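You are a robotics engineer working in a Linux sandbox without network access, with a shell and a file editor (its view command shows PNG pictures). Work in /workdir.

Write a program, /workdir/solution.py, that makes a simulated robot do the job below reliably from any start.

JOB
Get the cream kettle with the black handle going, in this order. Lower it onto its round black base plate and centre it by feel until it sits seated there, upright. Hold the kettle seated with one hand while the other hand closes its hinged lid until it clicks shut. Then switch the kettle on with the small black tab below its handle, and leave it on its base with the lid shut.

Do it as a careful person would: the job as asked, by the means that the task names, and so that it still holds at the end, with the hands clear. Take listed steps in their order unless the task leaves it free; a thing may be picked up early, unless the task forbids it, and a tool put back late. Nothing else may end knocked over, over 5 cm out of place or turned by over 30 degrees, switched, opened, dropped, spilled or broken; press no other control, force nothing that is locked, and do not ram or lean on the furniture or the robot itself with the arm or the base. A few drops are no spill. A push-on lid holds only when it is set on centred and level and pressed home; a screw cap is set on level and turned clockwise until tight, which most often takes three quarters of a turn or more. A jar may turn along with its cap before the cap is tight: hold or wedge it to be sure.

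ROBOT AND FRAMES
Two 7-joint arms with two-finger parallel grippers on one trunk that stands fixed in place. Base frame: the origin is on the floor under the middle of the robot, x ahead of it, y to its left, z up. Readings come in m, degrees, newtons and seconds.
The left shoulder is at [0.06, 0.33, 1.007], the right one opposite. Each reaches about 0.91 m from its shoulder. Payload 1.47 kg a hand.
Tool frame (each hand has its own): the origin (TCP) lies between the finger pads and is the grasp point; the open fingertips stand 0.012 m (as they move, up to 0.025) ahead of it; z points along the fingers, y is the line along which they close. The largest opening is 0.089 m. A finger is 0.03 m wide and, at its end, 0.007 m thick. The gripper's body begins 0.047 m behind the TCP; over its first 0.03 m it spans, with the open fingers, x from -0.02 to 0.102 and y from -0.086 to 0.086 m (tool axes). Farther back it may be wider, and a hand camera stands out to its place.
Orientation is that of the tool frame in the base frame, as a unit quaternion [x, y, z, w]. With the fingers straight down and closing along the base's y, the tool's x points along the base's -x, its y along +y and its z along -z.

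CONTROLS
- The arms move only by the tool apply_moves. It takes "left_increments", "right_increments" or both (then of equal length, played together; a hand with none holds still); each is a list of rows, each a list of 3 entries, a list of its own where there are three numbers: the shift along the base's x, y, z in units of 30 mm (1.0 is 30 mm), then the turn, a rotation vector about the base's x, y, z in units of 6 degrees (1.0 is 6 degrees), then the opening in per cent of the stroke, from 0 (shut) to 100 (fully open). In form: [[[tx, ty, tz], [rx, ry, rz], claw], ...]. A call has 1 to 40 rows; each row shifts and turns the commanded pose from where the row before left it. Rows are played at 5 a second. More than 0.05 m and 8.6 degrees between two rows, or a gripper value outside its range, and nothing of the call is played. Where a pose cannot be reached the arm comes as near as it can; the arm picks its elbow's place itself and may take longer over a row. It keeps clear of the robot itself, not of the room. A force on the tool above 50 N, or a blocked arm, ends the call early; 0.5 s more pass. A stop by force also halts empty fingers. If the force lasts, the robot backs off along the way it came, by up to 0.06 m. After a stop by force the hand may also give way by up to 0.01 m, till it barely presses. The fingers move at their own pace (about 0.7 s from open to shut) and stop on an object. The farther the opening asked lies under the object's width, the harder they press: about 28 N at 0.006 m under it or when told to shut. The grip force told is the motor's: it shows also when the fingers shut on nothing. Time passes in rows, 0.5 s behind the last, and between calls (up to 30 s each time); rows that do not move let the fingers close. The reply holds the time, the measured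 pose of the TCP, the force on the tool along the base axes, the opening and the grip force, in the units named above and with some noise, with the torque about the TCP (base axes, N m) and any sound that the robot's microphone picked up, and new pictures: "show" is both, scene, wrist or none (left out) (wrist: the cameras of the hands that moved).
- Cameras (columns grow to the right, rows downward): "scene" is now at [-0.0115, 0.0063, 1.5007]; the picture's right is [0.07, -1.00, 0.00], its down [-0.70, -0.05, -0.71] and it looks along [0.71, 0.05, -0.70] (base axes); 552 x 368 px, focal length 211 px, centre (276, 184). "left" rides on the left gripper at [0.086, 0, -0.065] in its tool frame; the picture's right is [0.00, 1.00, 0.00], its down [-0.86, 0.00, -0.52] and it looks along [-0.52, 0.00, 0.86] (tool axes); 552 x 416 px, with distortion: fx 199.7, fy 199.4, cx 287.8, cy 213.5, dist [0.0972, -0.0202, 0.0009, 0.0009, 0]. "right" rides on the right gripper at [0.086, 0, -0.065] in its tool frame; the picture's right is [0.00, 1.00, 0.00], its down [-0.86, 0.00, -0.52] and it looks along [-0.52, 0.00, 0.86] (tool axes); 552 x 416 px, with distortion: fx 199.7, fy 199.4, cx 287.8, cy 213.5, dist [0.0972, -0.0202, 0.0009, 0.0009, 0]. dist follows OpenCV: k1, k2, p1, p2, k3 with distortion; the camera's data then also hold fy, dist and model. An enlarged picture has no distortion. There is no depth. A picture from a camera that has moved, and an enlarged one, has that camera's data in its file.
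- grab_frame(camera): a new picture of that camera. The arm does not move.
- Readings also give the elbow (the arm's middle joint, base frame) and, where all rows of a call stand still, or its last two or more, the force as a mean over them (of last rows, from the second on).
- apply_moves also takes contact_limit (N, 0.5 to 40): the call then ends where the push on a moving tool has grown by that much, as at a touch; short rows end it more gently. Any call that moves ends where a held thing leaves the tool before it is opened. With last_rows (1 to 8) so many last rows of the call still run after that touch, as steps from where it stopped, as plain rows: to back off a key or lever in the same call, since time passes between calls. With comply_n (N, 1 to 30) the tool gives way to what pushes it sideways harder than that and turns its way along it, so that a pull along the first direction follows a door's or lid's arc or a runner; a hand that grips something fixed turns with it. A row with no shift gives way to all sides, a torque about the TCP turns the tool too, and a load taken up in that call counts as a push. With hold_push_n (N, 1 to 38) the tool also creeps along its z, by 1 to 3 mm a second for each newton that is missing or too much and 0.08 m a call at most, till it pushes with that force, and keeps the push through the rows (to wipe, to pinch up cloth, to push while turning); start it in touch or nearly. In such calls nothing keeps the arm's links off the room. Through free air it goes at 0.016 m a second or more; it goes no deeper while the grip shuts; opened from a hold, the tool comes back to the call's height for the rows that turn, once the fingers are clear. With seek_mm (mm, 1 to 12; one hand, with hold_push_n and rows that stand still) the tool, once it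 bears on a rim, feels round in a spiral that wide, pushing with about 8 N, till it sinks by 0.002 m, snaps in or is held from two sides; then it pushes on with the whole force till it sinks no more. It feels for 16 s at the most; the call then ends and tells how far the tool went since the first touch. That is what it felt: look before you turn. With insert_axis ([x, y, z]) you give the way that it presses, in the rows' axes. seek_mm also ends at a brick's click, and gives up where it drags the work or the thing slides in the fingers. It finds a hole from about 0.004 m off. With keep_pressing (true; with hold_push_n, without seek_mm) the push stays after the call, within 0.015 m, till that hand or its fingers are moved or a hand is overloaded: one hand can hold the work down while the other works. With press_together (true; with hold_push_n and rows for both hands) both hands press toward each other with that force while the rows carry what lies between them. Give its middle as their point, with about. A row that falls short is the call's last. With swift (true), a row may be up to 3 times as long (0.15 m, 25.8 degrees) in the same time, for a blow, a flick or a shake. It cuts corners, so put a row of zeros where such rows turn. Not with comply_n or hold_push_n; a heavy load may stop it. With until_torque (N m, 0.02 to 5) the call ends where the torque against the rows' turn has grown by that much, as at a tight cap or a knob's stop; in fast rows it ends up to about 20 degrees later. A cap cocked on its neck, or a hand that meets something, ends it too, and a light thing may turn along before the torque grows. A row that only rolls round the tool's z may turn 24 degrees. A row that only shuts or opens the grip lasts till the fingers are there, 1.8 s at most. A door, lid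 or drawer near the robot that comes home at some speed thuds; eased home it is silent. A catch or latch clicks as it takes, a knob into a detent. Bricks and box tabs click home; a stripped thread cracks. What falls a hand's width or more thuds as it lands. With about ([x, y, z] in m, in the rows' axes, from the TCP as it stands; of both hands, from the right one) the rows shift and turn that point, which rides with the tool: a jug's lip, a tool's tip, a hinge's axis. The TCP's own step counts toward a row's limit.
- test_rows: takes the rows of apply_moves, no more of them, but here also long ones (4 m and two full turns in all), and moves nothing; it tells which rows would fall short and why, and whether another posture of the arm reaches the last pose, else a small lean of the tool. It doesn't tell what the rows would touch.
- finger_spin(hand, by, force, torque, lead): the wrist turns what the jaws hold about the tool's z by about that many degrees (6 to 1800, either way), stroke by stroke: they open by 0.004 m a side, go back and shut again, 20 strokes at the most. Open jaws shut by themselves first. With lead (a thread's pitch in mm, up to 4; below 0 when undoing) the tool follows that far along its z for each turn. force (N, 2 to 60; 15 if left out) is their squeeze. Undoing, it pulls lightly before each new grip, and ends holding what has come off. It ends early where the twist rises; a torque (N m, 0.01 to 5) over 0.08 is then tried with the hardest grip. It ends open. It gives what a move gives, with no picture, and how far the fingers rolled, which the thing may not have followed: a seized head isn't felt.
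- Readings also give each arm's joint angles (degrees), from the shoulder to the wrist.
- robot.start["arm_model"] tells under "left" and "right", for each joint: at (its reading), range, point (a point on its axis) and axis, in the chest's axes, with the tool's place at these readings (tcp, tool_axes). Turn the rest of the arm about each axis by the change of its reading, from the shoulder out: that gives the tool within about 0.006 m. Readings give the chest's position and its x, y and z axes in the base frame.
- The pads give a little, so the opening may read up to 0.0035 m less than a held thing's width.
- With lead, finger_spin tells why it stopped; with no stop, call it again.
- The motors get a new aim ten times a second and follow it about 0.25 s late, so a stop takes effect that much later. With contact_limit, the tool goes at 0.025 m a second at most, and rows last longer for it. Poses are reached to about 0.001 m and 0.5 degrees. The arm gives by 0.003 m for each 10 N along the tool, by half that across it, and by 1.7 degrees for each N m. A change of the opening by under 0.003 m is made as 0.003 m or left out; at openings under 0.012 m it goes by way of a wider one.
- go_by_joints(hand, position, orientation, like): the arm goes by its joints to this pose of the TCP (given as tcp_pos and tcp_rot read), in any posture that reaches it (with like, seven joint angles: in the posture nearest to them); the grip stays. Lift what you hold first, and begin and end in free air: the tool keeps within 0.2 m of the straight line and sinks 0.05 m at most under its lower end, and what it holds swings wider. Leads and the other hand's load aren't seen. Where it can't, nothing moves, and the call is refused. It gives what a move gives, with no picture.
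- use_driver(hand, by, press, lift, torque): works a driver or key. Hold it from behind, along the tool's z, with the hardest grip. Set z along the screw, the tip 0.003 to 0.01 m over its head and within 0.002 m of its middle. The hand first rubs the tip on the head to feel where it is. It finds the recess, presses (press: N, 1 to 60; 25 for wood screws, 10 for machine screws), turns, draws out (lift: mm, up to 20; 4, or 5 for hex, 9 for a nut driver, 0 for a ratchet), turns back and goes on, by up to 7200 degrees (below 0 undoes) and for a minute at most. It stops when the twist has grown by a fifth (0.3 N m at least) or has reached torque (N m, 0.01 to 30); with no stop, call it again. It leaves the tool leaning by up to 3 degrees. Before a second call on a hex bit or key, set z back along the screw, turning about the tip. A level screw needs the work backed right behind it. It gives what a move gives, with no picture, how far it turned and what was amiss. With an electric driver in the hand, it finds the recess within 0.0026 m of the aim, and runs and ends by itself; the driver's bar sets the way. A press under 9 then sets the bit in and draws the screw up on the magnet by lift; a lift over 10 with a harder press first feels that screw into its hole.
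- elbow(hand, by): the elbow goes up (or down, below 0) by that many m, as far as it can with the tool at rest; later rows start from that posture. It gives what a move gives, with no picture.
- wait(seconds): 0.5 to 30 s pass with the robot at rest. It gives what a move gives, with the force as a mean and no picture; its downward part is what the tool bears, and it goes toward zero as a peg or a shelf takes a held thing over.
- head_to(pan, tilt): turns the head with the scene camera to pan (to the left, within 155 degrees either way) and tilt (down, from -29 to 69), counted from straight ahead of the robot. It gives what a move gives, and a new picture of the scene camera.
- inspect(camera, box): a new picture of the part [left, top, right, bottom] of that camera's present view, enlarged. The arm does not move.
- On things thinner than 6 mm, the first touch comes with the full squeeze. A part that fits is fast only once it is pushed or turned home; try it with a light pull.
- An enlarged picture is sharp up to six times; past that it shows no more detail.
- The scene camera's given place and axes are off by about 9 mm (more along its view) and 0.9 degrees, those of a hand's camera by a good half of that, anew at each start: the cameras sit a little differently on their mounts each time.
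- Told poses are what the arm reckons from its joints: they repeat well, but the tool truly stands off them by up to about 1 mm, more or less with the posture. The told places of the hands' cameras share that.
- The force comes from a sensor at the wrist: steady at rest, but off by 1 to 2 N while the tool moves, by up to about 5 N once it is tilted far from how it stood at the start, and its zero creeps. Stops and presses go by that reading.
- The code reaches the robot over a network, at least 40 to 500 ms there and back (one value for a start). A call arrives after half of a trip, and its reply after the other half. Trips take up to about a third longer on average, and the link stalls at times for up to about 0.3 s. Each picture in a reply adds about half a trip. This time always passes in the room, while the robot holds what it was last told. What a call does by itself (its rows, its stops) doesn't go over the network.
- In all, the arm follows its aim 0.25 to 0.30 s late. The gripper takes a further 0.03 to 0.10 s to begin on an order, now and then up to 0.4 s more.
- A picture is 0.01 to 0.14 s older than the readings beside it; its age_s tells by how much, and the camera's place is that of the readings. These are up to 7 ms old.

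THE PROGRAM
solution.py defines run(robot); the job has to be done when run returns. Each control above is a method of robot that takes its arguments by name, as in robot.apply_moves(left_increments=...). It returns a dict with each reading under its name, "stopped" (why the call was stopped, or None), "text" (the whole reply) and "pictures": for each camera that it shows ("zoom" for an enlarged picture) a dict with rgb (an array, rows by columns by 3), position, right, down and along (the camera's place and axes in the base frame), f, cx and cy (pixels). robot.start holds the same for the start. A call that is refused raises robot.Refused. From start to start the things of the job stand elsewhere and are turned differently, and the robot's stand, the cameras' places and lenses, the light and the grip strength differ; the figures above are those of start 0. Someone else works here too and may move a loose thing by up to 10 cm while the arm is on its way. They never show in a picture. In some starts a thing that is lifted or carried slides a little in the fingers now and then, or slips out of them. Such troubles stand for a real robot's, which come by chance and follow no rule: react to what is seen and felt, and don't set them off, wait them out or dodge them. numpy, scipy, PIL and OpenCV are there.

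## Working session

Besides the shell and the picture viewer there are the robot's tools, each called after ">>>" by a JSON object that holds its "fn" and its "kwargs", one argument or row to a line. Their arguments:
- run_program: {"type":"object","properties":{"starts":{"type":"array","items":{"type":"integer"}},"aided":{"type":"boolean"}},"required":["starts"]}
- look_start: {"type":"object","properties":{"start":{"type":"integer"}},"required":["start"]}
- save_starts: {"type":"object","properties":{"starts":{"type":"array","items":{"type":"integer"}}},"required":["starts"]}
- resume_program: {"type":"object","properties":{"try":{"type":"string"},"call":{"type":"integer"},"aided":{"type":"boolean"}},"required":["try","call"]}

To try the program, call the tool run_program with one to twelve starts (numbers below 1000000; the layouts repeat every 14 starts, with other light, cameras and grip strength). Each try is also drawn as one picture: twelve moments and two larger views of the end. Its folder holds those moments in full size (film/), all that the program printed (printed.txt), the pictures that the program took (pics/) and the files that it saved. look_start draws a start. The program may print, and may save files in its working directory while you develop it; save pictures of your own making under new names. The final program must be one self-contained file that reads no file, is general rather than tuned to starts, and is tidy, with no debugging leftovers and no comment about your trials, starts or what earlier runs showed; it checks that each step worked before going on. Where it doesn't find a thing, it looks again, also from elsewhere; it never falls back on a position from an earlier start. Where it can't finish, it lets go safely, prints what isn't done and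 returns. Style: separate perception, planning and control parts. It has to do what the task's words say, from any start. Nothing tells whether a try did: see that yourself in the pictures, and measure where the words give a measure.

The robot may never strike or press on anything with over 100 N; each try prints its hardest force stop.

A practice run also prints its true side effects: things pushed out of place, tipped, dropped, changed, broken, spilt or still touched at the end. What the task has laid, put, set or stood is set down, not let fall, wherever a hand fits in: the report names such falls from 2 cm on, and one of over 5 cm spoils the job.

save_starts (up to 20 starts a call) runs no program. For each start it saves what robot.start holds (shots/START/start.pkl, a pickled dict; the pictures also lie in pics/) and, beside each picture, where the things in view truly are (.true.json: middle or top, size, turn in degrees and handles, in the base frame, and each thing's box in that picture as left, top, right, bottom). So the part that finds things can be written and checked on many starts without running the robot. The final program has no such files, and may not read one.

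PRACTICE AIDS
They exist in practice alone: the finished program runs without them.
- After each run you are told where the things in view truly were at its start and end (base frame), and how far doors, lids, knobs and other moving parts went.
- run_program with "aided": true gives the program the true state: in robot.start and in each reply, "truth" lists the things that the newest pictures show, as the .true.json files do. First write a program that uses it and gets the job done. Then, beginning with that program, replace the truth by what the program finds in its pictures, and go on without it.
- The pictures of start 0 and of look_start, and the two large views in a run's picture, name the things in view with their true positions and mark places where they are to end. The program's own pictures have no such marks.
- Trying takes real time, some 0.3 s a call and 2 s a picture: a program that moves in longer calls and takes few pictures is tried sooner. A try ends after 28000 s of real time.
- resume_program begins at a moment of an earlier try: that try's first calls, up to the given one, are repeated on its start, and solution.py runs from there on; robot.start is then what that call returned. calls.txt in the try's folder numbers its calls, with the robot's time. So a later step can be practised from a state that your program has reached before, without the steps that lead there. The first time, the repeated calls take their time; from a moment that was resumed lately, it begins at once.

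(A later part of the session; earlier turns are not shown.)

View /workdir/pics/z.png

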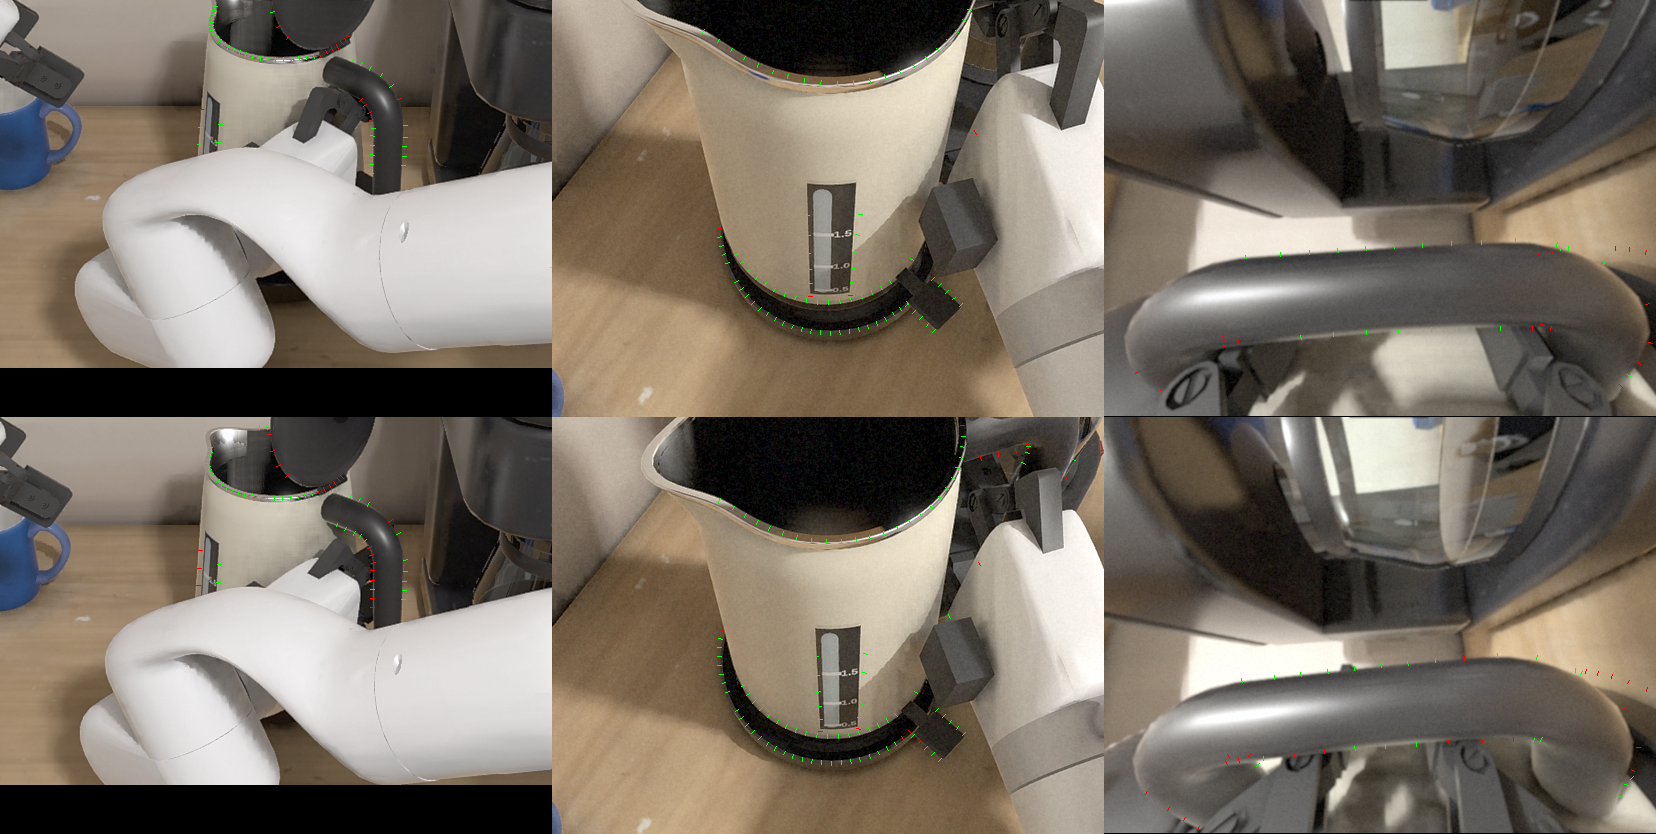

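```bash
cd /workdir/dev; ls; wc -l p*.py; cat build.sh; cat p0_head.py p1_view.py
```

```text
a.txt
all12.sh
b.txt
base.py
build.sh
cal.pkl
dl.py
ds.py
e1.py
e10.py
e2.py
e3.py
e4.py
e5.py
e6.py
e7.py
e8.py
e9.py
final.py
kin.py
lg.sh
maps.pkl
mont.py
p0_head.py
p1_view.py
p2_things.py
p2b_map.py
p3_arm.py
p4_old.py
p4_plan.py
p5_body.py
p6_job.py
p7_debug.py
sh.py
t1.py
t10.py
t11.py
t12.py
t13.py
t14.py
t15.py
t16.py
t2.py
t20.py
t21.py
t22.py
t23.py
t24.py
t25.py
t26.py
t27.py
t28.py
t3.py
t4.py
t5.py
t6.py
t7.py
t8.py
t9.py
v1.py
v2.py
x1.py
x2.py
    62 p0_head.py
   152 p1_view.py
   317 p2_things.py
    84 p2b_map.py
   124 p3_arm.py
   369 p4_old.py
   408 p4_plan.py
   138 p5_body.py
   435 p6_job.py
    99 p7_debug.py
  2188 total
cd /workdir/dev; cat p0_head.py p1_view.py p2_things.py p2b_map.py p3_arm.py p4_plan.py p5_body.py p6_job.py > final.py
if [ "$1" = final ]; then cp final.py ../solution.py; else cat final.py p7_debug.py > ../solution.py; fi
python3 -c "import ast;ast.parse(open('/workdir/solution.py').read())"; python3 -m pyflakes final.py 2>/dev/null; wc -l final.py
"""Seat a kettle on its base, shut its lid and switch it on, with a two-armed robot.

The kettle is too heavy to be held level by a pinch on its handle, so it is carried with both
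fingers spread inside the handle's loop. Units are metres, degrees and newtons, in the base frame.
"""
import math
from contextlib import suppress
from copy import copy
from dataclasses import dataclass, field, replace
from itertools import cycle, product

import cv2
import numpy as np
from scipy import ndimage
from scipy.optimize import least_squares
from scipy.sparse.csgraph import dijkstra
from scipy.spatial.distance import cdist
from scipy.spatial.transform import Rotation

HANDS = ("left", "right")
OTHER = {"left": "right", "right": "left"}
OUTWARD = {"left": 1.0, "right": -1.0}
UP = np.array([0.0, 0.0, 1.0])


class Trouble(Exception):
    """A step did not work out."""


def heading(angle):
    """The level unit vector at that angle from the base's x."""
    return np.array([math.cos(math.radians(angle)), math.sin(math.radians(angle)), 0.0])


def bearing(vector):
    return math.degrees(math.atan2(vector[1], vector[0]))


def wrap(angle):
    return (angle + 180.0) % 360.0 - 180.0


def turn(vector):
    """The rotation matrix of a rotation vector in degrees."""
    return Rotation.from_rotvec(vector, degrees=True).as_matrix()


def turn_between(start, end):
    return Rotation.from_matrix(end @ start.T).as_rotvec(degrees=True)


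def pose_gap(first, second):
    """How far two poses of the tool are apart; a degree counts as two millimetres."""
    return max(np.linalg.norm(first[0] - second[0]), 0.002 * np.linalg.norm(turn_between(first[1], second[1])))


def tool_frame(yaw, pitch, roll=0.0):
    """Fingers toward yaw and pitch degrees below level; the camera is on top at no roll."""
    ahead, tilt = heading(yaw), math.radians(pitch)
    z = ahead * math.cos(tilt) - UP * math.sin(tilt)
    x = ahead * math.sin(tilt) + UP * math.cos(tilt)
    return np.column_stack([x, np.cross(z, x), z]) @ turn(UP * roll)


# ======================================================================================
# Perception: cameras and the counter
# ======================================================================================

class View:
    """One picture, with its camera's place corrected by what is known of its mount."""

    def __init__(self, camera, picture, mounts, blockers=()):
        self.camera, self.mounts, self.blockers = camera, mounts, blockers
        self.told_place = np.array(picture["position"], float)
        axes = np.array([picture["right"], picture["down"], picture["along"]], float)
        self.told_axes = Rotation.from_matrix(axes).as_matrix()
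        self.focal = np.array([picture["f"], picture.get("fy", picture["f"])], float)
        self.centre = np.array([picture["cx"], picture["cy"]], float) - 0.5
        self.distortion = np.array(picture.get("dist", np.zeros(5)), float)
        self.size = np.array(picture["rgb"].shape[1::-1])
        logs = np.log(cv2.GaussianBlur(picture["rgb"].astype(np.float32), (0, 0), 0.8) + 6.0)
        self.light = logs.mean(2)
        self.warmth = logs[..., 0] - logs[..., 2]
        self.green = logs[..., 1] - 0.5 * (logs[..., 0] + logs[..., 2])

    def placed(self, mount=None):
        """The camera's place and its axes as rows; a mount is a shift and a turn in those axes."""
        mount = self.mounts[self.camera] if mount is None else mount
        return self.told_place + mount[:3] @ self.told_axes, turn(mount[3:]).T @ self.told_axes

    def shifted(self, shift):
        """The same picture, as if its camera had stood elsewhere by that much along its own axes."""
        view = copy(self)
        view.told_place = self.told_place + shift @ self.told_axes
        return view

    def project(self, points):
        """The points' pixels, and whether each lies in the picture."""
        place, axes = self.placed()
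        local = (points - place) @ axes.T
        flat = np.clip(local[..., :2] / np.maximum(local[..., 2:], 1e-3), -1.6, 1.6)
        k1, k2, p1, p2, _ = self.distortion
        x, y = flat[..., 0], flat[..., 1]
        square = np.minimum(x * x + y * y, 3.5)
        radial = 1 + k1 * square + k2 * square ** 2
        bent = np.stack([x * radial + 2 * p1 * x * y + p2 * (square + 2 * x * x),
                         y * radial + p1 * (square + 2 * y * y) + 2 * p2 * x * y], -1)
        pixels = bent * self.focal + self.centre
        inside = (local[..., 2] > 0.02) & np.all((pixels >= 1) & (pixels <= self.size - 2), -1)
        return pixels, inside

    def sample(self, layer, pixels):
        return ndimage.map_coordinates(layer, [pixels[..., 1], pixels[..., 0]], order=1, mode="nearest")

    def at(self, layer, points):
        """A layer's values where the points appear; zero outside the picture."""
        pixels, inside = self.project(points)
        return self.sample(layer, pixels) * inside

    def wood(self):
        """Where a whole picture shows the wooden counter: its warmest large part."""
        lit = self.light > np.percentile(self.light, 95) - 1.7
        warmth = cv2.GaussianBlur(self.warmth, (0, 0), 0.7)
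        mask = lit & (warmth > np.percentile(warmth[lit], 92) - 0.19) & (np.abs(self.green) < 0.2)
        mask &= self.light > np.percentile(self.light[mask], 70) - 0.85
        labels, _ = ndimage.label(ndimage.binary_opening(mask, np.ones((3, 3))))
        return ((labels > 0) & (np.bincount(labels.ravel())[labels] > 250)).astype(np.float32)


def level_grid(x_range, y_range, step, height):
    x, y = np.meshgrid(np.arange(*x_range, step), np.arange(*y_range, step), indexing="ij")
    return np.stack([x, y, np.full_like(x, height)], -1)


def grain_layer(view):
    """The fine pattern of the wood in a picture; zero on everything else."""
    mask = ndimage.binary_erosion(view.wood(), iterations=2).astype(np.float32)
    mean = cv2.GaussianBlur(view.light * mask, (0, 0), 4) / (cv2.GaussianBlur(mask, (0, 0), 4) + 1e-4)
    return np.clip(view.light - mean, -0.08, 0.08) * mask


def rough_counter(views):
    """The middle of the counter, at the height at which the pictures agree best on the wood."""
    woods, found = [view.wood() for view in views], []
    for height in np.arange(0.72, 1.0, 0.01):
        grid = level_grid((0.3, 1.0), (-0.8, 0.8), 0.01, height)
        votes = sum(view.at(wood, grid) for view, wood in zip(views, woods)) + 1e-6
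        middle = np.average(grid.reshape(-1, 3), 0, votes.ravel() ** 2)
        found.append(((votes ** 3).sum() / (votes ** 2).sum(), middle))
    return max(found, key=lambda item: item[0])[1]


def match_grain(views, grains, height, reach):
    """Patches of the counter that two pictures share: both views, both places, and a weight."""
    step, half = 0.0025, 18
    grid = level_grid((0.2, 1.1), (-0.9, 0.9), step, height)
    maps = [view.at(grain, grid) for view, grain in zip(views, grains)]
    cover = [cv2.blur((m != 0).astype(np.float32), (2 * half, 2 * half)) for m in maps]
    edge, found = half + reach, []
    for row in range(edge, grid.shape[0] - edge, half):
        for column in range(edge, grid.shape[1] - edge, half):
            seen = [i for i in range(len(views)) if cover[i][row, column] > 0.6]
            for first, second in ((a, b) for a in seen for b in seen if a < b):
                patch = maps[first][row - half:row + half, column - half:column + half]
                area = maps[second][row - edge:row + edge, column - edge:column + edge]
                score = cv2.matchTemplate(area, patch, cv2.TM_CCORR_NORMED)
                r, c = np.unravel_index(np.argmax(score), score.shape)
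                if score[r, c] < 0.5 or min(r, c) == 0 or max(r, c) == 2 * reach:
                    continue
                near = score[r - 1:r + 2, c - 1:c + 2].astype(float)
                slope = np.array([near[2, 1] - near[0, 1], near[1, 2] - near[1, 0]]) / 2
                skew = (near[0, 2] + near[2, 0] - near[0, 0] - near[2, 2]) / 4
                curve = np.array([[2 * near[1, 1] - near[0, 1] - near[2, 1], skew],
                                  [skew, 2 * near[1, 1] - near[1, 0] - near[1, 2]]])
                if np.linalg.eigvalsh(curve)[0] < 0.004:
                    continue
                shift = (np.array([r, c]) - reach + np.linalg.solve(curve, slope)) * step
                weight = np.linalg.cholesky(curve / (1.05 - near[1, 1])).T / step
                found.append((first, second, grid[row, column], grid[row, column] + [*shift, 0.0], weight))
    return [np.array(part) for part in zip(*found)]


def calibrate(views, mounts):
    """Fits the cameras' mounts so that all pictures agree on the counter; returns its height."""
    cameras = sorted(mounts)
    spread = np.concatenate([np.array([0.005, 0.005, 0.008, 0.5, 0.5, 0.5]) * (1.7 if c == "scene" else 1)
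                             for c in cameras])
    grains = [grain_layer(view) for view in views]
    rough = rough_counter(views)[2]
    height = max(rough + np.arange(-0.04, 0.041, 0.02),
                 key=lambda h: sum(map(len, match_grain(views[::2], grains[::2], h, 8))))
    for reach in (12, 5, 3):
        matches = match_grain(views, grains, height, reach)
        if not matches or len(matches[0]) < 40:
            raise Trouble("the pictures share too little of the counter")
        first, second, here, there, weight = matches
        places, axes = map(np.array, zip(*(view.placed() for view in views)))
        rays = [np.einsum("nij,nj->ni", axes[i], p - places[i]) for i, p in ((first, here), (second, there))]

        def misfit(values):
            fitted = dict(zip(cameras, (values[:-1] * spread).reshape(-1, 6)))
            places, axes = map(np.array, zip(*(view.placed(fitted[view.camera]) for view in views)))
            hits = []
            for index, ray in zip((first, second), rays):
                way = np.einsum("nji,nj->ni", axes[index], ray)
                hits.append(places[index, :2] + way[:, :2] * (values[-1] - places[index, 2:]) / way[:, 2:])
            return np.r_[2.0 * np.einsum("nij,nj->ni", weight, hits[0] - hits[1]).ravel(), 0.7 * values[:-1]]

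        values = np.r_[np.concatenate([mounts[c] for c in cameras]) / spread, height]
        for loss in ("soft_l1", "cauchy"):
            values = least_squares(misfit, values, loss=loss, x_scale="jac", max_nfev=30).x
        mounts.update(zip(cameras, (values[:-1] * spread).reshape(-1, 6)))
        height = float(values[-1])
    return height
```

```bash
cd /workdir/dev; cat p2_things.py
```

```text
# ======================================================================================
# Perception: the kettle and its base
# ======================================================================================

# The kettle's frame starts at the middle of its foot: x toward the handle, z up.
SKIRT_RADIUS, SKIRT_HEIGHT = 0.0788, 0.0171
RIM_RADIUS, RIM_HEIGHT = 0.0577, 0.195
SPOUT_REACH, SPOUT_RISE, SPOUT_WIDTH = 0.0215, 0.0036, 16.7
HANDLE_LINE = np.array([(0.0733, 0.1795), (0.1034, 0.1802), (0.1145, 0.1719), (0.1218, 0.1571),
                        (0.1267, 0.0669), (0.1185, 0.0513), (0.1054, 0.0445), (0.0806, 0.0382)])
HANDLE_RADIUS = 0.011
GAUGE_BEARING, GAUGE_HALF_WIDTH, GAUGE_SPAN = -101.5, 0.0123, (0.035, 0.125)
TAB_BEARING, TAB_HALF_WIDTH, TAB_SPAN, TAB_HEIGHT = -60.0, 0.0113, (0.098, 0.125), 0.0225
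HINGE = np.array([0.061, 0.0, 0.199])
LID_OPEN, LID_MIDDLE, LID_RADIUS, LID_LENGTH = 82.0, 0.062, 0.0586, 0.11
KNOB_ALONG, KNOB_ABOVE = 0.078, 0.026
BASE_RADIUS, BASE_HEIGHT, BASE_FLOOR = 0.0903, 0.022, 0.016
CAMERA_PLAY = (0.0012, 0.0012, 0.003)
SIDEWAYS = np.array([0.0, 1.0, 0.0])


def unit(vectors):
    return vectors / np.linalg.norm(vectors, axis=-1, keepdims=True)


def ring(angles):
    return np.column_stack([np.cos(np.radians(angles)), np.sin(np.radians(angles)), 0.0 * angles])


def wall_radius(height):
    return np.interp(height, (0.035, RIM_HEIGHT), (SKIRT_RADIUS, RIM_RADIUS + 0.004))


def lid_point(angle, along, above):
    """A point that swings with the lid, in the kettle's frame."""
    return HINGE + turn(SIDEWAYS * angle) @ [-along, 0.0, above]


def handle_line(count):
    corners = np.insert(HANDLE_LINE, 1, 0.0, axis=1)
    length = np.r_[0.0, np.cumsum(np.linalg.norm(np.diff(corners, axis=0), axis=1))]
    return np.column_stack([np.interp(np.linspace(0.0, length[-1], count), length, c) for c in corners.T])


def tube_outline(line, radius, eye, side):
    """One side of a tube as the eye sees it: points, tangents and the way out of the tube."""
    along = unit(np.gradient(line, axis=0))
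    out = side * unit(np.cross(along, line - eye))
    return line + radius * out, along, out


def straight_edge(start, end, toward_light, count):
    return (np.linspace(start, end, count), np.tile(unit(end - start), (count, 1)),
            np.tile(toward_light, (count, 1)))


@dataclass(frozen=True)
class Thing:
    place: np.ndarray
    frame: np.ndarray = field(default_factory=lambda: np.eye(3))

    def point(self, local):
        return self.place + np.asarray(local) @ self.frame.T

    def local(self, points):
        return (points - self.place) @ self.frame

    def moved(self, change):
        """The thing shifted by change[:3] and turned by change[3:] about its own origin."""
        return replace(self, place=self.place + change[:3], frame=turn(change[3:]) @ self.frame)

    def hides(self, points, eye):
        steps = np.r_[0.006, 0.01, 0.015:0.6:0.0125][:, None, None]
        return (self.distance(points + steps * unit(eye - points)) < -0.0015).any(0)

    def edges(self, eye):
        """The dark parts' borders that the eye sees: points, tangents and the way to the light side."""
        points, along, out = (np.vstack(part) for part in zip(*self.outline(self.local(eye))))
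        points = self.point(points)
        seen = ~self.hides(points, eye)
        return points[seen], along[seen] @ self.frame.T, out[seen] @ self.frame.T


@dataclass(frozen=True)
class Kettle(Thing):
    lid: float = LID_OPEN

    @property
    def yaw(self):
        return bearing(self.frame[:, 0])

    @property
    def tilt(self):
        return math.degrees(math.acos(min(1.0, self.frame[2, 2])))

    def upright(self):
        return replace(self, frame=turn(UP * self.yaw))

    def parts_distance(self, points):
        """Signed distances from the body, the handle, the lid and the switch tab."""
        local = self.local(points)
        x, y, z = np.moveaxis(local, -1, 0)
        radius = np.hypot(x, y)
        spout = np.linalg.norm(local - [-0.06, 0.0, 0.178], axis=-1) - 0.022
        body = np.minimum(spout, box_distance(radius - wall_radius(z), np.abs(z - 0.098) - 0.098))
        handle = np.hypot(box_distance(x - 0.102, np.abs(z - 0.111) - 0.046) - 0.022, y) - HANDLE_RADIUS
        handle = np.where(x > 0.05, handle, 1.0)
        swung = (local - HINGE) @ turn(SIDEWAYS * self.lid)
        disc = box_distance(np.hypot(swung[..., 0] + LID_MIDDLE, y) - LID_RADIUS,
                            -swung[..., 0] - LID_LENGTH, np.abs(swung[..., 2] - 0.002) - 0.007)
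        knob = np.linalg.norm(swung - [-KNOB_ALONG, 0.0, KNOB_ABOVE - 0.01], axis=-1) - 0.012
        flat = np.abs(local @ turn(UP * TAB_BEARING) - [0.1, 0.0, TAB_HEIGHT])
        tab = box_distance(flat[..., 0] - 0.025, flat[..., 1] - TAB_HALF_WIDTH, flat[..., 2] - 0.004)
        return {"body": body, "handle": handle, "lid": np.minimum(disc, knob), "tab": tab}

    def distance(self, points, without=()):
        return np.min([d for part, d in self.parts_distance(points).items() if part not in without], axis=0)

    def outline(self, eye):
        angles = np.arange(-180.0, 180.0, 6.0)
        out = ring(angles)
        facing = out[out @ eye > SKIRT_RADIUS * 1.15]
        yield facing * SKIRT_RADIUS + UP * SKIRT_HEIGHT, np.cross(UP, facing), np.tile(UP, (len(facing), 1))
        lip = np.exp(-((180.0 - np.abs(angles)) / SPOUT_WIDTH) ** 2)[:, None]
        rim = out * (RIM_RADIUS + SPOUT_REACH * lip) + UP * (RIM_HEIGHT + SPOUT_RISE * lip)
        if eye[2] > RIM_HEIGHT + 0.03:
            points, along, away = tube_outline(rim, -0.0015, eye, -1.0)
            yield points[4:-4], along[4:-4], away[4:-4]
        for side in (1.0, -1.0):
            yield tube_outline(handle_line(24), HANDLE_RADIUS, eye, side)
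            out, across = heading(GAUGE_BEARING), side * heading(GAUGE_BEARING + 90.0)
            if unit(eye - out * SKIRT_RADIUS) @ out > 0.3:
                ends = [out * wall_radius(z) + across * GAUGE_HALF_WIDTH + UP * z for z in GAUGE_SPAN]
                yield straight_edge(*ends, across, 6)
            out, across = heading(TAB_BEARING), side * heading(TAB_BEARING + 90.0)
            level = UP * (TAB_HEIGHT - 0.003 * np.sign(eye @ across))
            yield straight_edge(*(out * r + across * TAB_HALF_WIDTH + level for r in TAB_SPAN), across, 5)
        if self.lid == LID_OPEN:
            lid = ring(np.arange(-130.0, 131.0, 13.0)) * (LID_RADIUS - 0.004) - [LID_MIDDLE, 0.0, 0.0]
            lid = HINGE + lid @ turn(SIDEWAYS * LID_OPEN).T
            side = np.sign((eye - HINGE) @ turn(SIDEWAYS * LID_OPEN)[:, 2])
            points, along, away = tube_outline(lid, 0.004, eye, -side)
            clear = np.abs(points[:, 1]) > 0.04
            yield points[clear], along[clear], away[clear]


@dataclass(frozen=True)
class Base(Thing):

    def distance(self, points):
        x, y, z = np.moveaxis(self.local(points), -1, 0)
        return box_distance(np.hypot(x, y) - BASE_RADIUS, np.abs(z - BASE_HEIGHT / 2) - BASE_HEIGHT / 2)

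    def outline(self, eye):
        out = ring(np.arange(0.0, 360.0, 5.0))
        near = (out @ eye > BASE_RADIUS)[:, None]
        yield out * BASE_RADIUS + UP * np.where(near, 0.0007, BASE_HEIGHT), np.cross(UP, out), out


@dataclass(frozen=True)
class Balls:
    """Spheres that stand for a part of the robot."""
    centres: np.ndarray
    radii: np.ndarray

    def distance(self, points):
        return (cdist(points.reshape(-1, 3), self.centres) - self.radii).min(1).reshape(points.shape[:-1])

    def hides(self, points, eye):
        apart = np.linalg.norm(self.centres - eye, axis=1) > self.radii + 0.02
        centres, rays = self.centres[apart] - eye, unit(points - eye)
        nearest = np.clip(rays @ centres.T, 0.0, np.linalg.norm(points - eye, axis=1, keepdims=True))
        misses = np.linalg.norm(nearest[..., None] * rays[:, None] - centres, axis=2)
        return (misses < self.radii[apart]).any(1)


def box_distance(*beyond):
    """A shape's signed distance, from how far a point lies beyond each of its faces."""
    beyond = np.stack(beyond)
    return np.linalg.norm(np.maximum(beyond, 0.0), axis=0) + np.minimum(beyond.max(0), 0.0)


def seen_edges(thing, view, others):
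    """A thing's edges in a picture: points, pixels, normals to the light side, pixels per metre."""
    eye, axes = view.placed()
    points, along, out = thing.edges(eye)
    pixels, seen = view.project(points)
    for blocker in (*others, *view.blockers):
        seen &= ~blocker.hides(points, eye)
    normals = unit((view.project(points + 1e-3 * along)[0] - pixels)[:, ::-1] * [1.0, -1.0] + 1e-9)
    normals *= np.sign(((view.project(points + 1e-3 * out)[0] - pixels) * normals).sum(1))[:, None]
    scale = view.focal[0] / np.maximum((points - eye) @ axes[2], 0.02)
    return points[seen], pixels[seen], normals[seen], scale[seen]


def measure_edges(thing, view, others, reach):
    """Looks across each edge for a step from dark to light; adds its offset (pixels) and contrast."""
    points, pixels, normals, scale = seen_edges(thing, view, others)
    steps = np.linspace(-1.0, 1.0, 33)
    offsets = steps * np.maximum(reach * scale, 3.0)[:, None]

    def light(offsets):
        return view.sample(view.light, pixels[:, None] + offsets[..., None] * normals[:, None])

    width = np.maximum(1.0, offsets[:, 1:2] - offsets[:, :1])
    before, after = light(offsets - width), light(offsets + width)
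    rise = (np.exp(0.7 * after) - np.exp(0.7 * before)) * (1.0 - 0.4 * steps ** 2)
    rows, peak = np.arange(len(points)), np.clip(rise.argmax(1), 1, len(steps) - 2)
    low, top, high = (rise[rows, peak + k] for k in (-1, 0, 1))
    between = np.clip(0.5 * (high - low) / np.maximum(2 * top - low - high, 1e-6), -1.0, 1.0)
    offset = offsets[rows, peak] + between * (offsets[:, 1] - offsets[:, 0])
    contrast = np.diff(light(offset[:, None] + np.array([-2.0, 2.0]) * width), axis=1)[:, 0]
    return points, pixels + offset[:, None] * normals, normals, scale, offset, contrast


def fit(things, views, spreads, others=(), reaches=(0.012, 0.008, 0.005, 0.003)):
    """Moves things onto their edges in the pictures, each by about its spread (3 shifts, 3 turns).

    Each picture's camera may be off by a little, too."""
    first, count = things, 6 * len(things)
    scales = np.r_[np.ravel(spreads), np.tile(CAMERA_PLAY, len(views))]
    values = np.zeros(len(scales))

    def unpack(values):
        changes = values * scales
        return ([thing.moved(change) for thing, change in zip(first, changes[:count].reshape(-1, 6))],
                [view.shifted(shift) for view, shift in zip(views, changes[count:].reshape(-1, 3))])

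    for reach in reaches:
        (things, shifted), marks = unpack(values), []
        for which, thing in enumerate(things):
            around = [*others, *things[:which], *things[which + 1:]]
            for index, view in enumerate(shifted):
                points, pixels, normals, scale, _, contrast = measure_edges(thing, view, around, reach)
                weight = np.clip(contrast - 0.25, 0.0, 0.5) * 2 / (0.25 * reach * scale + 0.5)
                marks.append((which, index, thing.local(points), pixels, normals * weight[:, None]))

        def misfit(values):
            things, views = unpack(values)
            misses = np.concatenate([((views[i].project(things[k].point(local))[0] - pixels) * normals).sum(1)
                                     for k, i, local, pixels, normals in marks])
            return np.r_[0.5 * np.sign(misses) * np.sqrt(np.log1p(misses ** 2)), values]

        values = least_squares(misfit, values, max_nfev=6).x
    return unpack(values)


def support(thing, views, others=()):
    """How many of a thing's edges the pictures show in their places, and what share that is."""
    found = []
    for view in views:
        *_, scale, offset, contrast = measure_edges(thing, view, others, 0.005)
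        found.extend((contrast > 0.35) & (np.abs(offset) < 0.002 * scale + 0.8))
    return sum(found), sum(found) / max(len(found), 1)


def recognise(thing, views, spread, others):
    """A thing's pose close to the expected one, or None. A kettle's lid may have fallen down."""
    guesses = [thing, replace(thing, lid=0.0)] if isinstance(thing, Kettle) and thing.lid else [thing]
    best, best_share = None, 0.0
    for guess in guesses:
        (fitted,), shifted = fit([guess], views, [spread], others)
        count, share = support(fitted, shifted, others)
        if count >= 25 and share >= max(0.55, best_share + 0.12):
            best, best_share = replace(thing, place=fitted.place, frame=fitted.frame), share
        if best_share > 0.75:
            break
    return best


def contrast_at(thing, views, shifts, others):
    """For each shift of a thing, the mean step from dark to light across its edges."""
    total, count = np.zeros(len(shifts)), 1e-6
    for view in views:
        eye = view.placed()[0]
        points, _, out = (part[::2] for part in thing.edges(eye))
        seen = np.ones(len(points), bool)
        for blocker in (*others, *view.blockers):
            seen &= ~blocker.hides(points, eye)
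        dark, light = (view.at(view.light, shifts[:, None] + (points + step * out)[seen])
                       for step in (-0.007, 0.007))
        total += (np.clip(light - dark, -0.3, 0.9) * (dark * light > 0)).sum(1)
        count += len(points)
    return total / count


def search(thing, views, x_range, y_range, others=()):
    """The likeliest poses of an upright thing in that area, from whole pictures."""
    step, tile = 0.0125, 12
    grid = level_grid(x_range, y_range, step, thing.place[2])
    scores = np.zeros(grid.shape[:2])
    for row in range(0, grid.shape[0], tile):
        for column in range(0, grid.shape[1], tile):
            part = grid[row:row + tile, column:column + tile]
            middle = part.mean((0, 1))
            score = contrast_at(replace(thing, place=middle), views, part.reshape(-1, 3) - middle, others)
            scores[row:row + tile, column:column + tile] = score.reshape(part.shape[:2])
    peaks = scores == ndimage.maximum_filter(scores, 5)
    shifts = level_grid((-0.012, 0.013), (-0.012, 0.013), 0.006, 0.0).reshape(-1, 3)
    found = []
    for place in grid[peaks][np.argsort(-scores[peaks])[:4]]:
        for yaw in range(0, 360, 8) if isinstance(thing, Kettle) else [0]:
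            turned = replace(thing, place=place, frame=turn(UP * yaw))
            score = contrast_at(turned, views, shifts, others)
            found.append((score.max(), replace(turned, place=place + shifts[score.argmax()])))
    return [thing for _, thing in sorted(found, key=lambda item: -item[0])[:4]]


def find(thing, views, x_range, y_range, others=()):
    """An upright thing's pose in that area, or None where the pictures do not show it."""
    spread = (0.02, 0.02, 0.002, 0.1, 0.1, 10.0 if isinstance(thing, Kettle) else 0.0)
    found = [fit([guess], views, [spread], others) for guess in search(thing, views, x_range, y_range, others)]
    ratings = np.array([support(things[0], shifted, others) for things, shifted in found])
    best = np.argmax(ratings[:, 0] * ratings[:, 1] ** 2)
    return found[best][0][0] if ratings[best, 0] >= 45 and ratings[best, 1] >= 0.55 else None
```

```bash
cd /workdir/dev; cat p2b_map.py p3_arm.py
```

```text
# ======================================================================================
# Perception: what else stands on the counter
# ======================================================================================

CELL = 0.01
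MAP_X, MAP_Y = (-0.4, 1.2), (-1.0, 1.0)
TALLEST = 0.36
SHELF_HEIGHT, SHELF_DEPTH = 0.55, 0.26


def flat_cells(views, height):
    """Where several pairs of pictures show the same pattern at the counter's level, as on a cloth."""
    grid = level_grid(MAP_X, MAP_Y, CELL / 3, height + 0.004)

    def blur(layer):
        return cv2.blur(layer, (13, 13))

    maps = [view.at(view.light, grid).astype(np.float32) for view in views]
    maps = [(m - blur(m)) * (blur(np.float32(m > 0)) > 0.99) for m in maps]
    power = [blur(m * m) + 0.003 for m in maps]
    votes = sum(blur(maps[a] * maps[b]) > 0.65 * np.sqrt(power[a] * power[b])
                for a in range(len(views)) for b in range(a)
                if np.linalg.norm(views[a].told_place - views[b].told_place) > 0.15)
    return votes[::3, ::3] >= 3


def counter_outline(votes, grid):
    """From where the wood is seen: how far each cell lies inside the counter's front, back and ends."""
    labels, _ = ndimage.label(ndimage.binary_opening(votes >= 4, iterations=2))
    sizes = np.bincount(labels.ravel())
    sizes[0] = 0
    if sizes.max() < 500:
        raise Trouble("no counter is in sight")
    middle, sides, angle = cv2.minAreaRect(grid[sizes[labels] > 0.2 * sizes.max(), :2].astype(np.float32))
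    middle, inward = np.array([*middle, 0.0]), heading(angle + 90.0 * (sides[1] < sides[0]))
    inward *= np.sign(inward @ middle)
    depth, aside = (grid - middle) @ inward, (grid - middle) @ np.cross(UP, inward)
    return min(sides) / 2 + depth, min(sides) / 2 - depth, max(sides) / 2 - np.abs(aside)


class Room:
    """The counter and all but the known things on it. What is not seen to be flat counts as tall."""

    def __init__(self, views, height, known):
        grid = level_grid(MAP_X, MAP_Y, CELL, height)
        votes = sum(view.at(view.wood(), grid) > 0.5 for view in views)
        front, back, ends = counter_outline(votes, grid)
        counter = (front > 0) & (back > 0) & (ends > 0)
        bare = counter & (votes >= 2)
        from_known = np.min([thing.distance(grid + UP * z) for thing in known for z in (0.02, 0.17, 0.3)], axis=0)
        bare |= from_known < 0.005
        flat = ndimage.binary_closing(bare | flat_cells(views, height), iterations=2)
        flat = ndimage.binary_dilation(ndimage.binary_opening(flat & ~bare, np.ones((9, 9))), iterations=2)
        tall = ndimage.binary_opening(counter & ~bare & ~flat & (front > 0.08), np.ones((3, 3)))
        tall = ndimage.binary_propagation(tall & (from_known > 0.06), mask=tall)
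        # The cameras see a little way under what stands on feet, most of all from the front.
        tall = ndimage.binary_dilation(tall | ndimage.binary_closing(tall, iterations=4), np.ones((5, 3)), origin=(1, 0))
        heights = np.where(counter | (front <= 0), tall * TALLEST, np.inf)
        levels = np.arange(0.0, 0.95, CELL)
        solid = (levels < heights[..., None]) | ((levels > SHELF_HEIGHT) & (back[..., None] < SHELF_DEPTH))
        self.height, self.corner, self.heights, self.front = height, grid[0, 0], heights, front
        self.field = (ndimage.distance_transform_edt(~solid) - 0.5) * CELL
        self.spare = ndimage.distance_transform_edt(bare & (front > 0.08)) * CELL

    def distance(self, points):
        """The distance from anything that rises above the counter."""
        cells = np.moveaxis((points - self.corner) / CELL, -1, 0)
        return ndimage.map_coordinates(self.field, cells, order=1, mode="nearest")

    def hides(self, points, eye):
        shares = np.linspace(0.1, 0.95, 24)[:, None, None]
        return (self.distance(points + shares * (eye - points)) < 0).any(0)

    def under(self, layer, points):
        return ndimage.map_coordinates(layer, np.moveaxis((points - self.corner)[..., :2] / CELL, -1, 0), order=1)

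    def bare_around(self, points):
        """How far the bare counter reaches round the points."""
        return self.under(self.spare, points)

    def from_edge(self, points):
        return self.under(self.front, points)


# ======================================================================================
# Planning: the arms
# ======================================================================================

# Spheres (link, forward, outward, up, radius) round the upright arm, from its shoulder.
ARM_SPHERES = np.array([
    (0, 0.0, 0.0, -0.13, 0.06), (1, 0.0, 0.0, -0.02, 0.095),
    (2, 0.0, 0.0, 0.09, 0.08), (2, 0.0, 0.0, 0.17, 0.055),
    (3, 0.02, 0.0, 0.24, 0.07), (3, 0.052, 0.0, 0.293, 0.085),
    (4, 0.0, 0.0, 0.35, 0.075), (4, -0.025, 0.0, 0.42, 0.06), (4, -0.025, 0.0, 0.47, 0.05),
    (5, -0.025, 0.0, 0.52, 0.048), (5, -0.025, 0.035, 0.57, 0.048), (5, -0.025, 0.05, 0.635, 0.046),
    (6, -0.025, -0.005, 0.635, 0.055), (6, -0.065, 0.0, 0.635, 0.055), (6, -0.101, 0.0, 0.63, 0.055),
    (6, -0.101, 0.0, 0.68, 0.046)])
# Spheres (x, y, z, radius) round the gripper's body and camera, in the tool frame.
GRIPPER_SPHERES = np.array([
    (0.0, 0.0, -0.175, 0.052), (0.0, 0.018, -0.13, 0.041), (0.0, -0.018, -0.13, 0.041),
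    (0.004, 0.024, -0.097, 0.035), (0.004, -0.024, -0.097, 0.035), (0.003, 0.0, -0.07, 0.026),
    (0.003, 0.032, -0.07, 0.026), (0.003, -0.032, -0.07, 0.026), (-0.038, 0.0, -0.102, 0.025),
    (0.06, 0.0, -0.108, 0.018), (0.092, 0.0, -0.08, 0.027)])
HAND_CAMERA = np.array([0.086, 0.0, -0.065])
FULL_OPENING = 0.089
FINGER_SPHERES = 6


def hand_spheres(opening):
    """The spheres round a hand at that opening; the last FINGER_SPHERES are the fingers."""
    half, back = opening / 2, 0.013 * (opening / FULL_OPENING) ** 2
    knuckles = [(0.0, side * (0.04 + 0.7 * half), -0.046 - 0.45 * half, 0.015) for side in (1, -1)]
    fingers = [(0.0, side * (half + aside), ahead - back, radius) for side in (1, -1)
               for aside, ahead, radius in ((0.016, -0.032, 0.017), (0.003, -0.012, 0.014),
                                            (0.0, 0.011, 0.014))]
    return np.vstack([GRIPPER_SPHERES, knuckles, fingers])


class Arm:
    """The kinematics of one arm, for many postures at a time."""

    def __init__(self, start, hand):
        model = start["arm_model"][hand]
        chest, origin = np.array(start["chest axes"]).T, np.array(start["chest position"])
        self.hand = hand
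        self.low, self.high = np.array(model["range"]).T
        self.points = np.array(model["point"]) @ chest.T + origin
        self.axes = np.array(model["axis"]) @ chest.T
        self.axes /= np.linalg.norm(self.axes, axis=1, keepdims=True)
        self.tcp = chest @ np.array(model["tcp"]) + origin
        self.tool = Rotation.from_matrix(chest @ np.array(model["tool_axes"]).T).as_matrix()
        tcp, tool, points, axes, _ = self.forward(-np.array(model["at"]))
        self.tcp, self.tool, self.points, self.axes = tcp[0], tool[0], points[0], axes[0]
        self.shoulder = self.points[1]
        self.centres = self.shoulder + ARM_SPHERES[:, 1:4] * [1.0, OUTWARD[hand], 1.0]

    def forward(self, postures):
        """The tool's place and axes, each joint's point and axis, and each link's motion."""
        angles = np.radians(np.atleast_2d(postures))[:, :, None, None]
        frame, shift = np.tile(np.eye(3), (len(angles), 1, 1)), np.zeros((len(angles), 3))
        points, axes, links = [], [], [(frame, shift)]
        for joint, (point, axis) in enumerate(zip(self.points, self.axes)):
            points.append(frame @ point + shift)
            axes.append(frame @ axis)
            cross = np.cross(np.eye(3), axis)
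            angle = angles[:, joint]
            frame = frame @ (np.eye(3) + np.sin(angle) * cross + (1 - np.cos(angle)) * (cross @ cross))
            shift = points[-1] - frame @ point
            links.append((frame, shift))
        return frame @ self.tcp + shift, frame @ self.tool, np.stack(points, 1), np.stack(axes, 1), links

    def pose(self, posture):
        place, frame = self.forward(posture)[:2]
        return place[0], frame[0]

    def solve(self, postures, place, frame, steps):
        """Moves the postures to the pose by the least joint motion, as the robot itself does.

        Returns them and how far each still is from the pose."""
        postures = np.array(np.atleast_2d(postures), float)
        for step in range(steps + 1):
            tcp, tool, points, axes, _ = self.forward(postures)
            twist = Rotation.from_matrix(frame @ tool.transpose(0, 2, 1)).as_rotvec()
            error = np.concatenate([place - tcp, 0.3 * twist], 1)
            miss = np.linalg.norm(error, axis=1)
            if step == steps or miss.max() < 2e-4:
                return postures, miss
            columns = np.concatenate([np.cross(axes, tcp[:, None] - points), 0.3 * axes], 2)
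            gram = columns.transpose(0, 2, 1) @ columns + 2e-4 * np.eye(6)
            change = (columns @ np.linalg.solve(gram, error[..., None]))[..., 0]
            change *= 0.4 / np.maximum(0.4, np.abs(change).max(1, keepdims=True))
            postures = np.clip(postures + np.degrees(change), self.low, self.high)

    def follow(self, postures, places, frames):
        """The postures (path, step, joint) along paths of tool poses, and the worst miss on each."""
        track, worst = [], 0.0
        for step in range(places.shape[1]):
            postures, miss = self.solve(postures, places[:, step], frames[:, step], 3)
            track.append(postures)
            worst = np.maximum(worst, miss)
        return np.stack(track, 1), worst

    def guesses(self, wrists, random):
        """For each place of the wrist, an elbow-up posture to start solving from."""
        facing = -OUTWARD[self.hand] * np.degrees(np.arctan2(*(wrists - self.shoulder).T[1::-1]))
        postures = random.uniform(-1, 1, (len(wrists), 7)) * [50, 40, 70, 50, 170, 50, 170]
        postures[:, 0] += facing
        return postures + [0, 10, 0, 80, 0, 50, 0]

    def leeway(self, postures):
        """How far each posture is from a joint's end stop or a stretched elbow."""
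        stops = np.minimum(postures - self.low, self.high - postures).min(1)
        return np.min([stops, postures[:, 3] - 23.0, 135.0 - np.abs(postures[:, [0, 2]]).max(1)], axis=0)

    def spheres(self, postures, opening):
        """Centres (posture, sphere, 3) and radii of the spheres round the arm and its hand."""
        tcp, tool, _, _, links = self.forward(postures)
        hand = hand_spheres(opening)
        arm = [links[int(link)][0] @ centre + links[int(link)][1]
               for link, centre in zip(ARM_SPHERES[:, 0], self.centres)]
        held = tcp[:, None] + hand[:, :3] @ tool.transpose(0, 2, 1)
        return np.concatenate([np.stack(arm, 1), held], 1), np.r_[ARM_SPHERES[:, 4], hand[:, 3]]

    def balls(self, posture, opening):
        centres, radii = self.spheres(posture, opening)
        return Balls(centres[0], radii)
```

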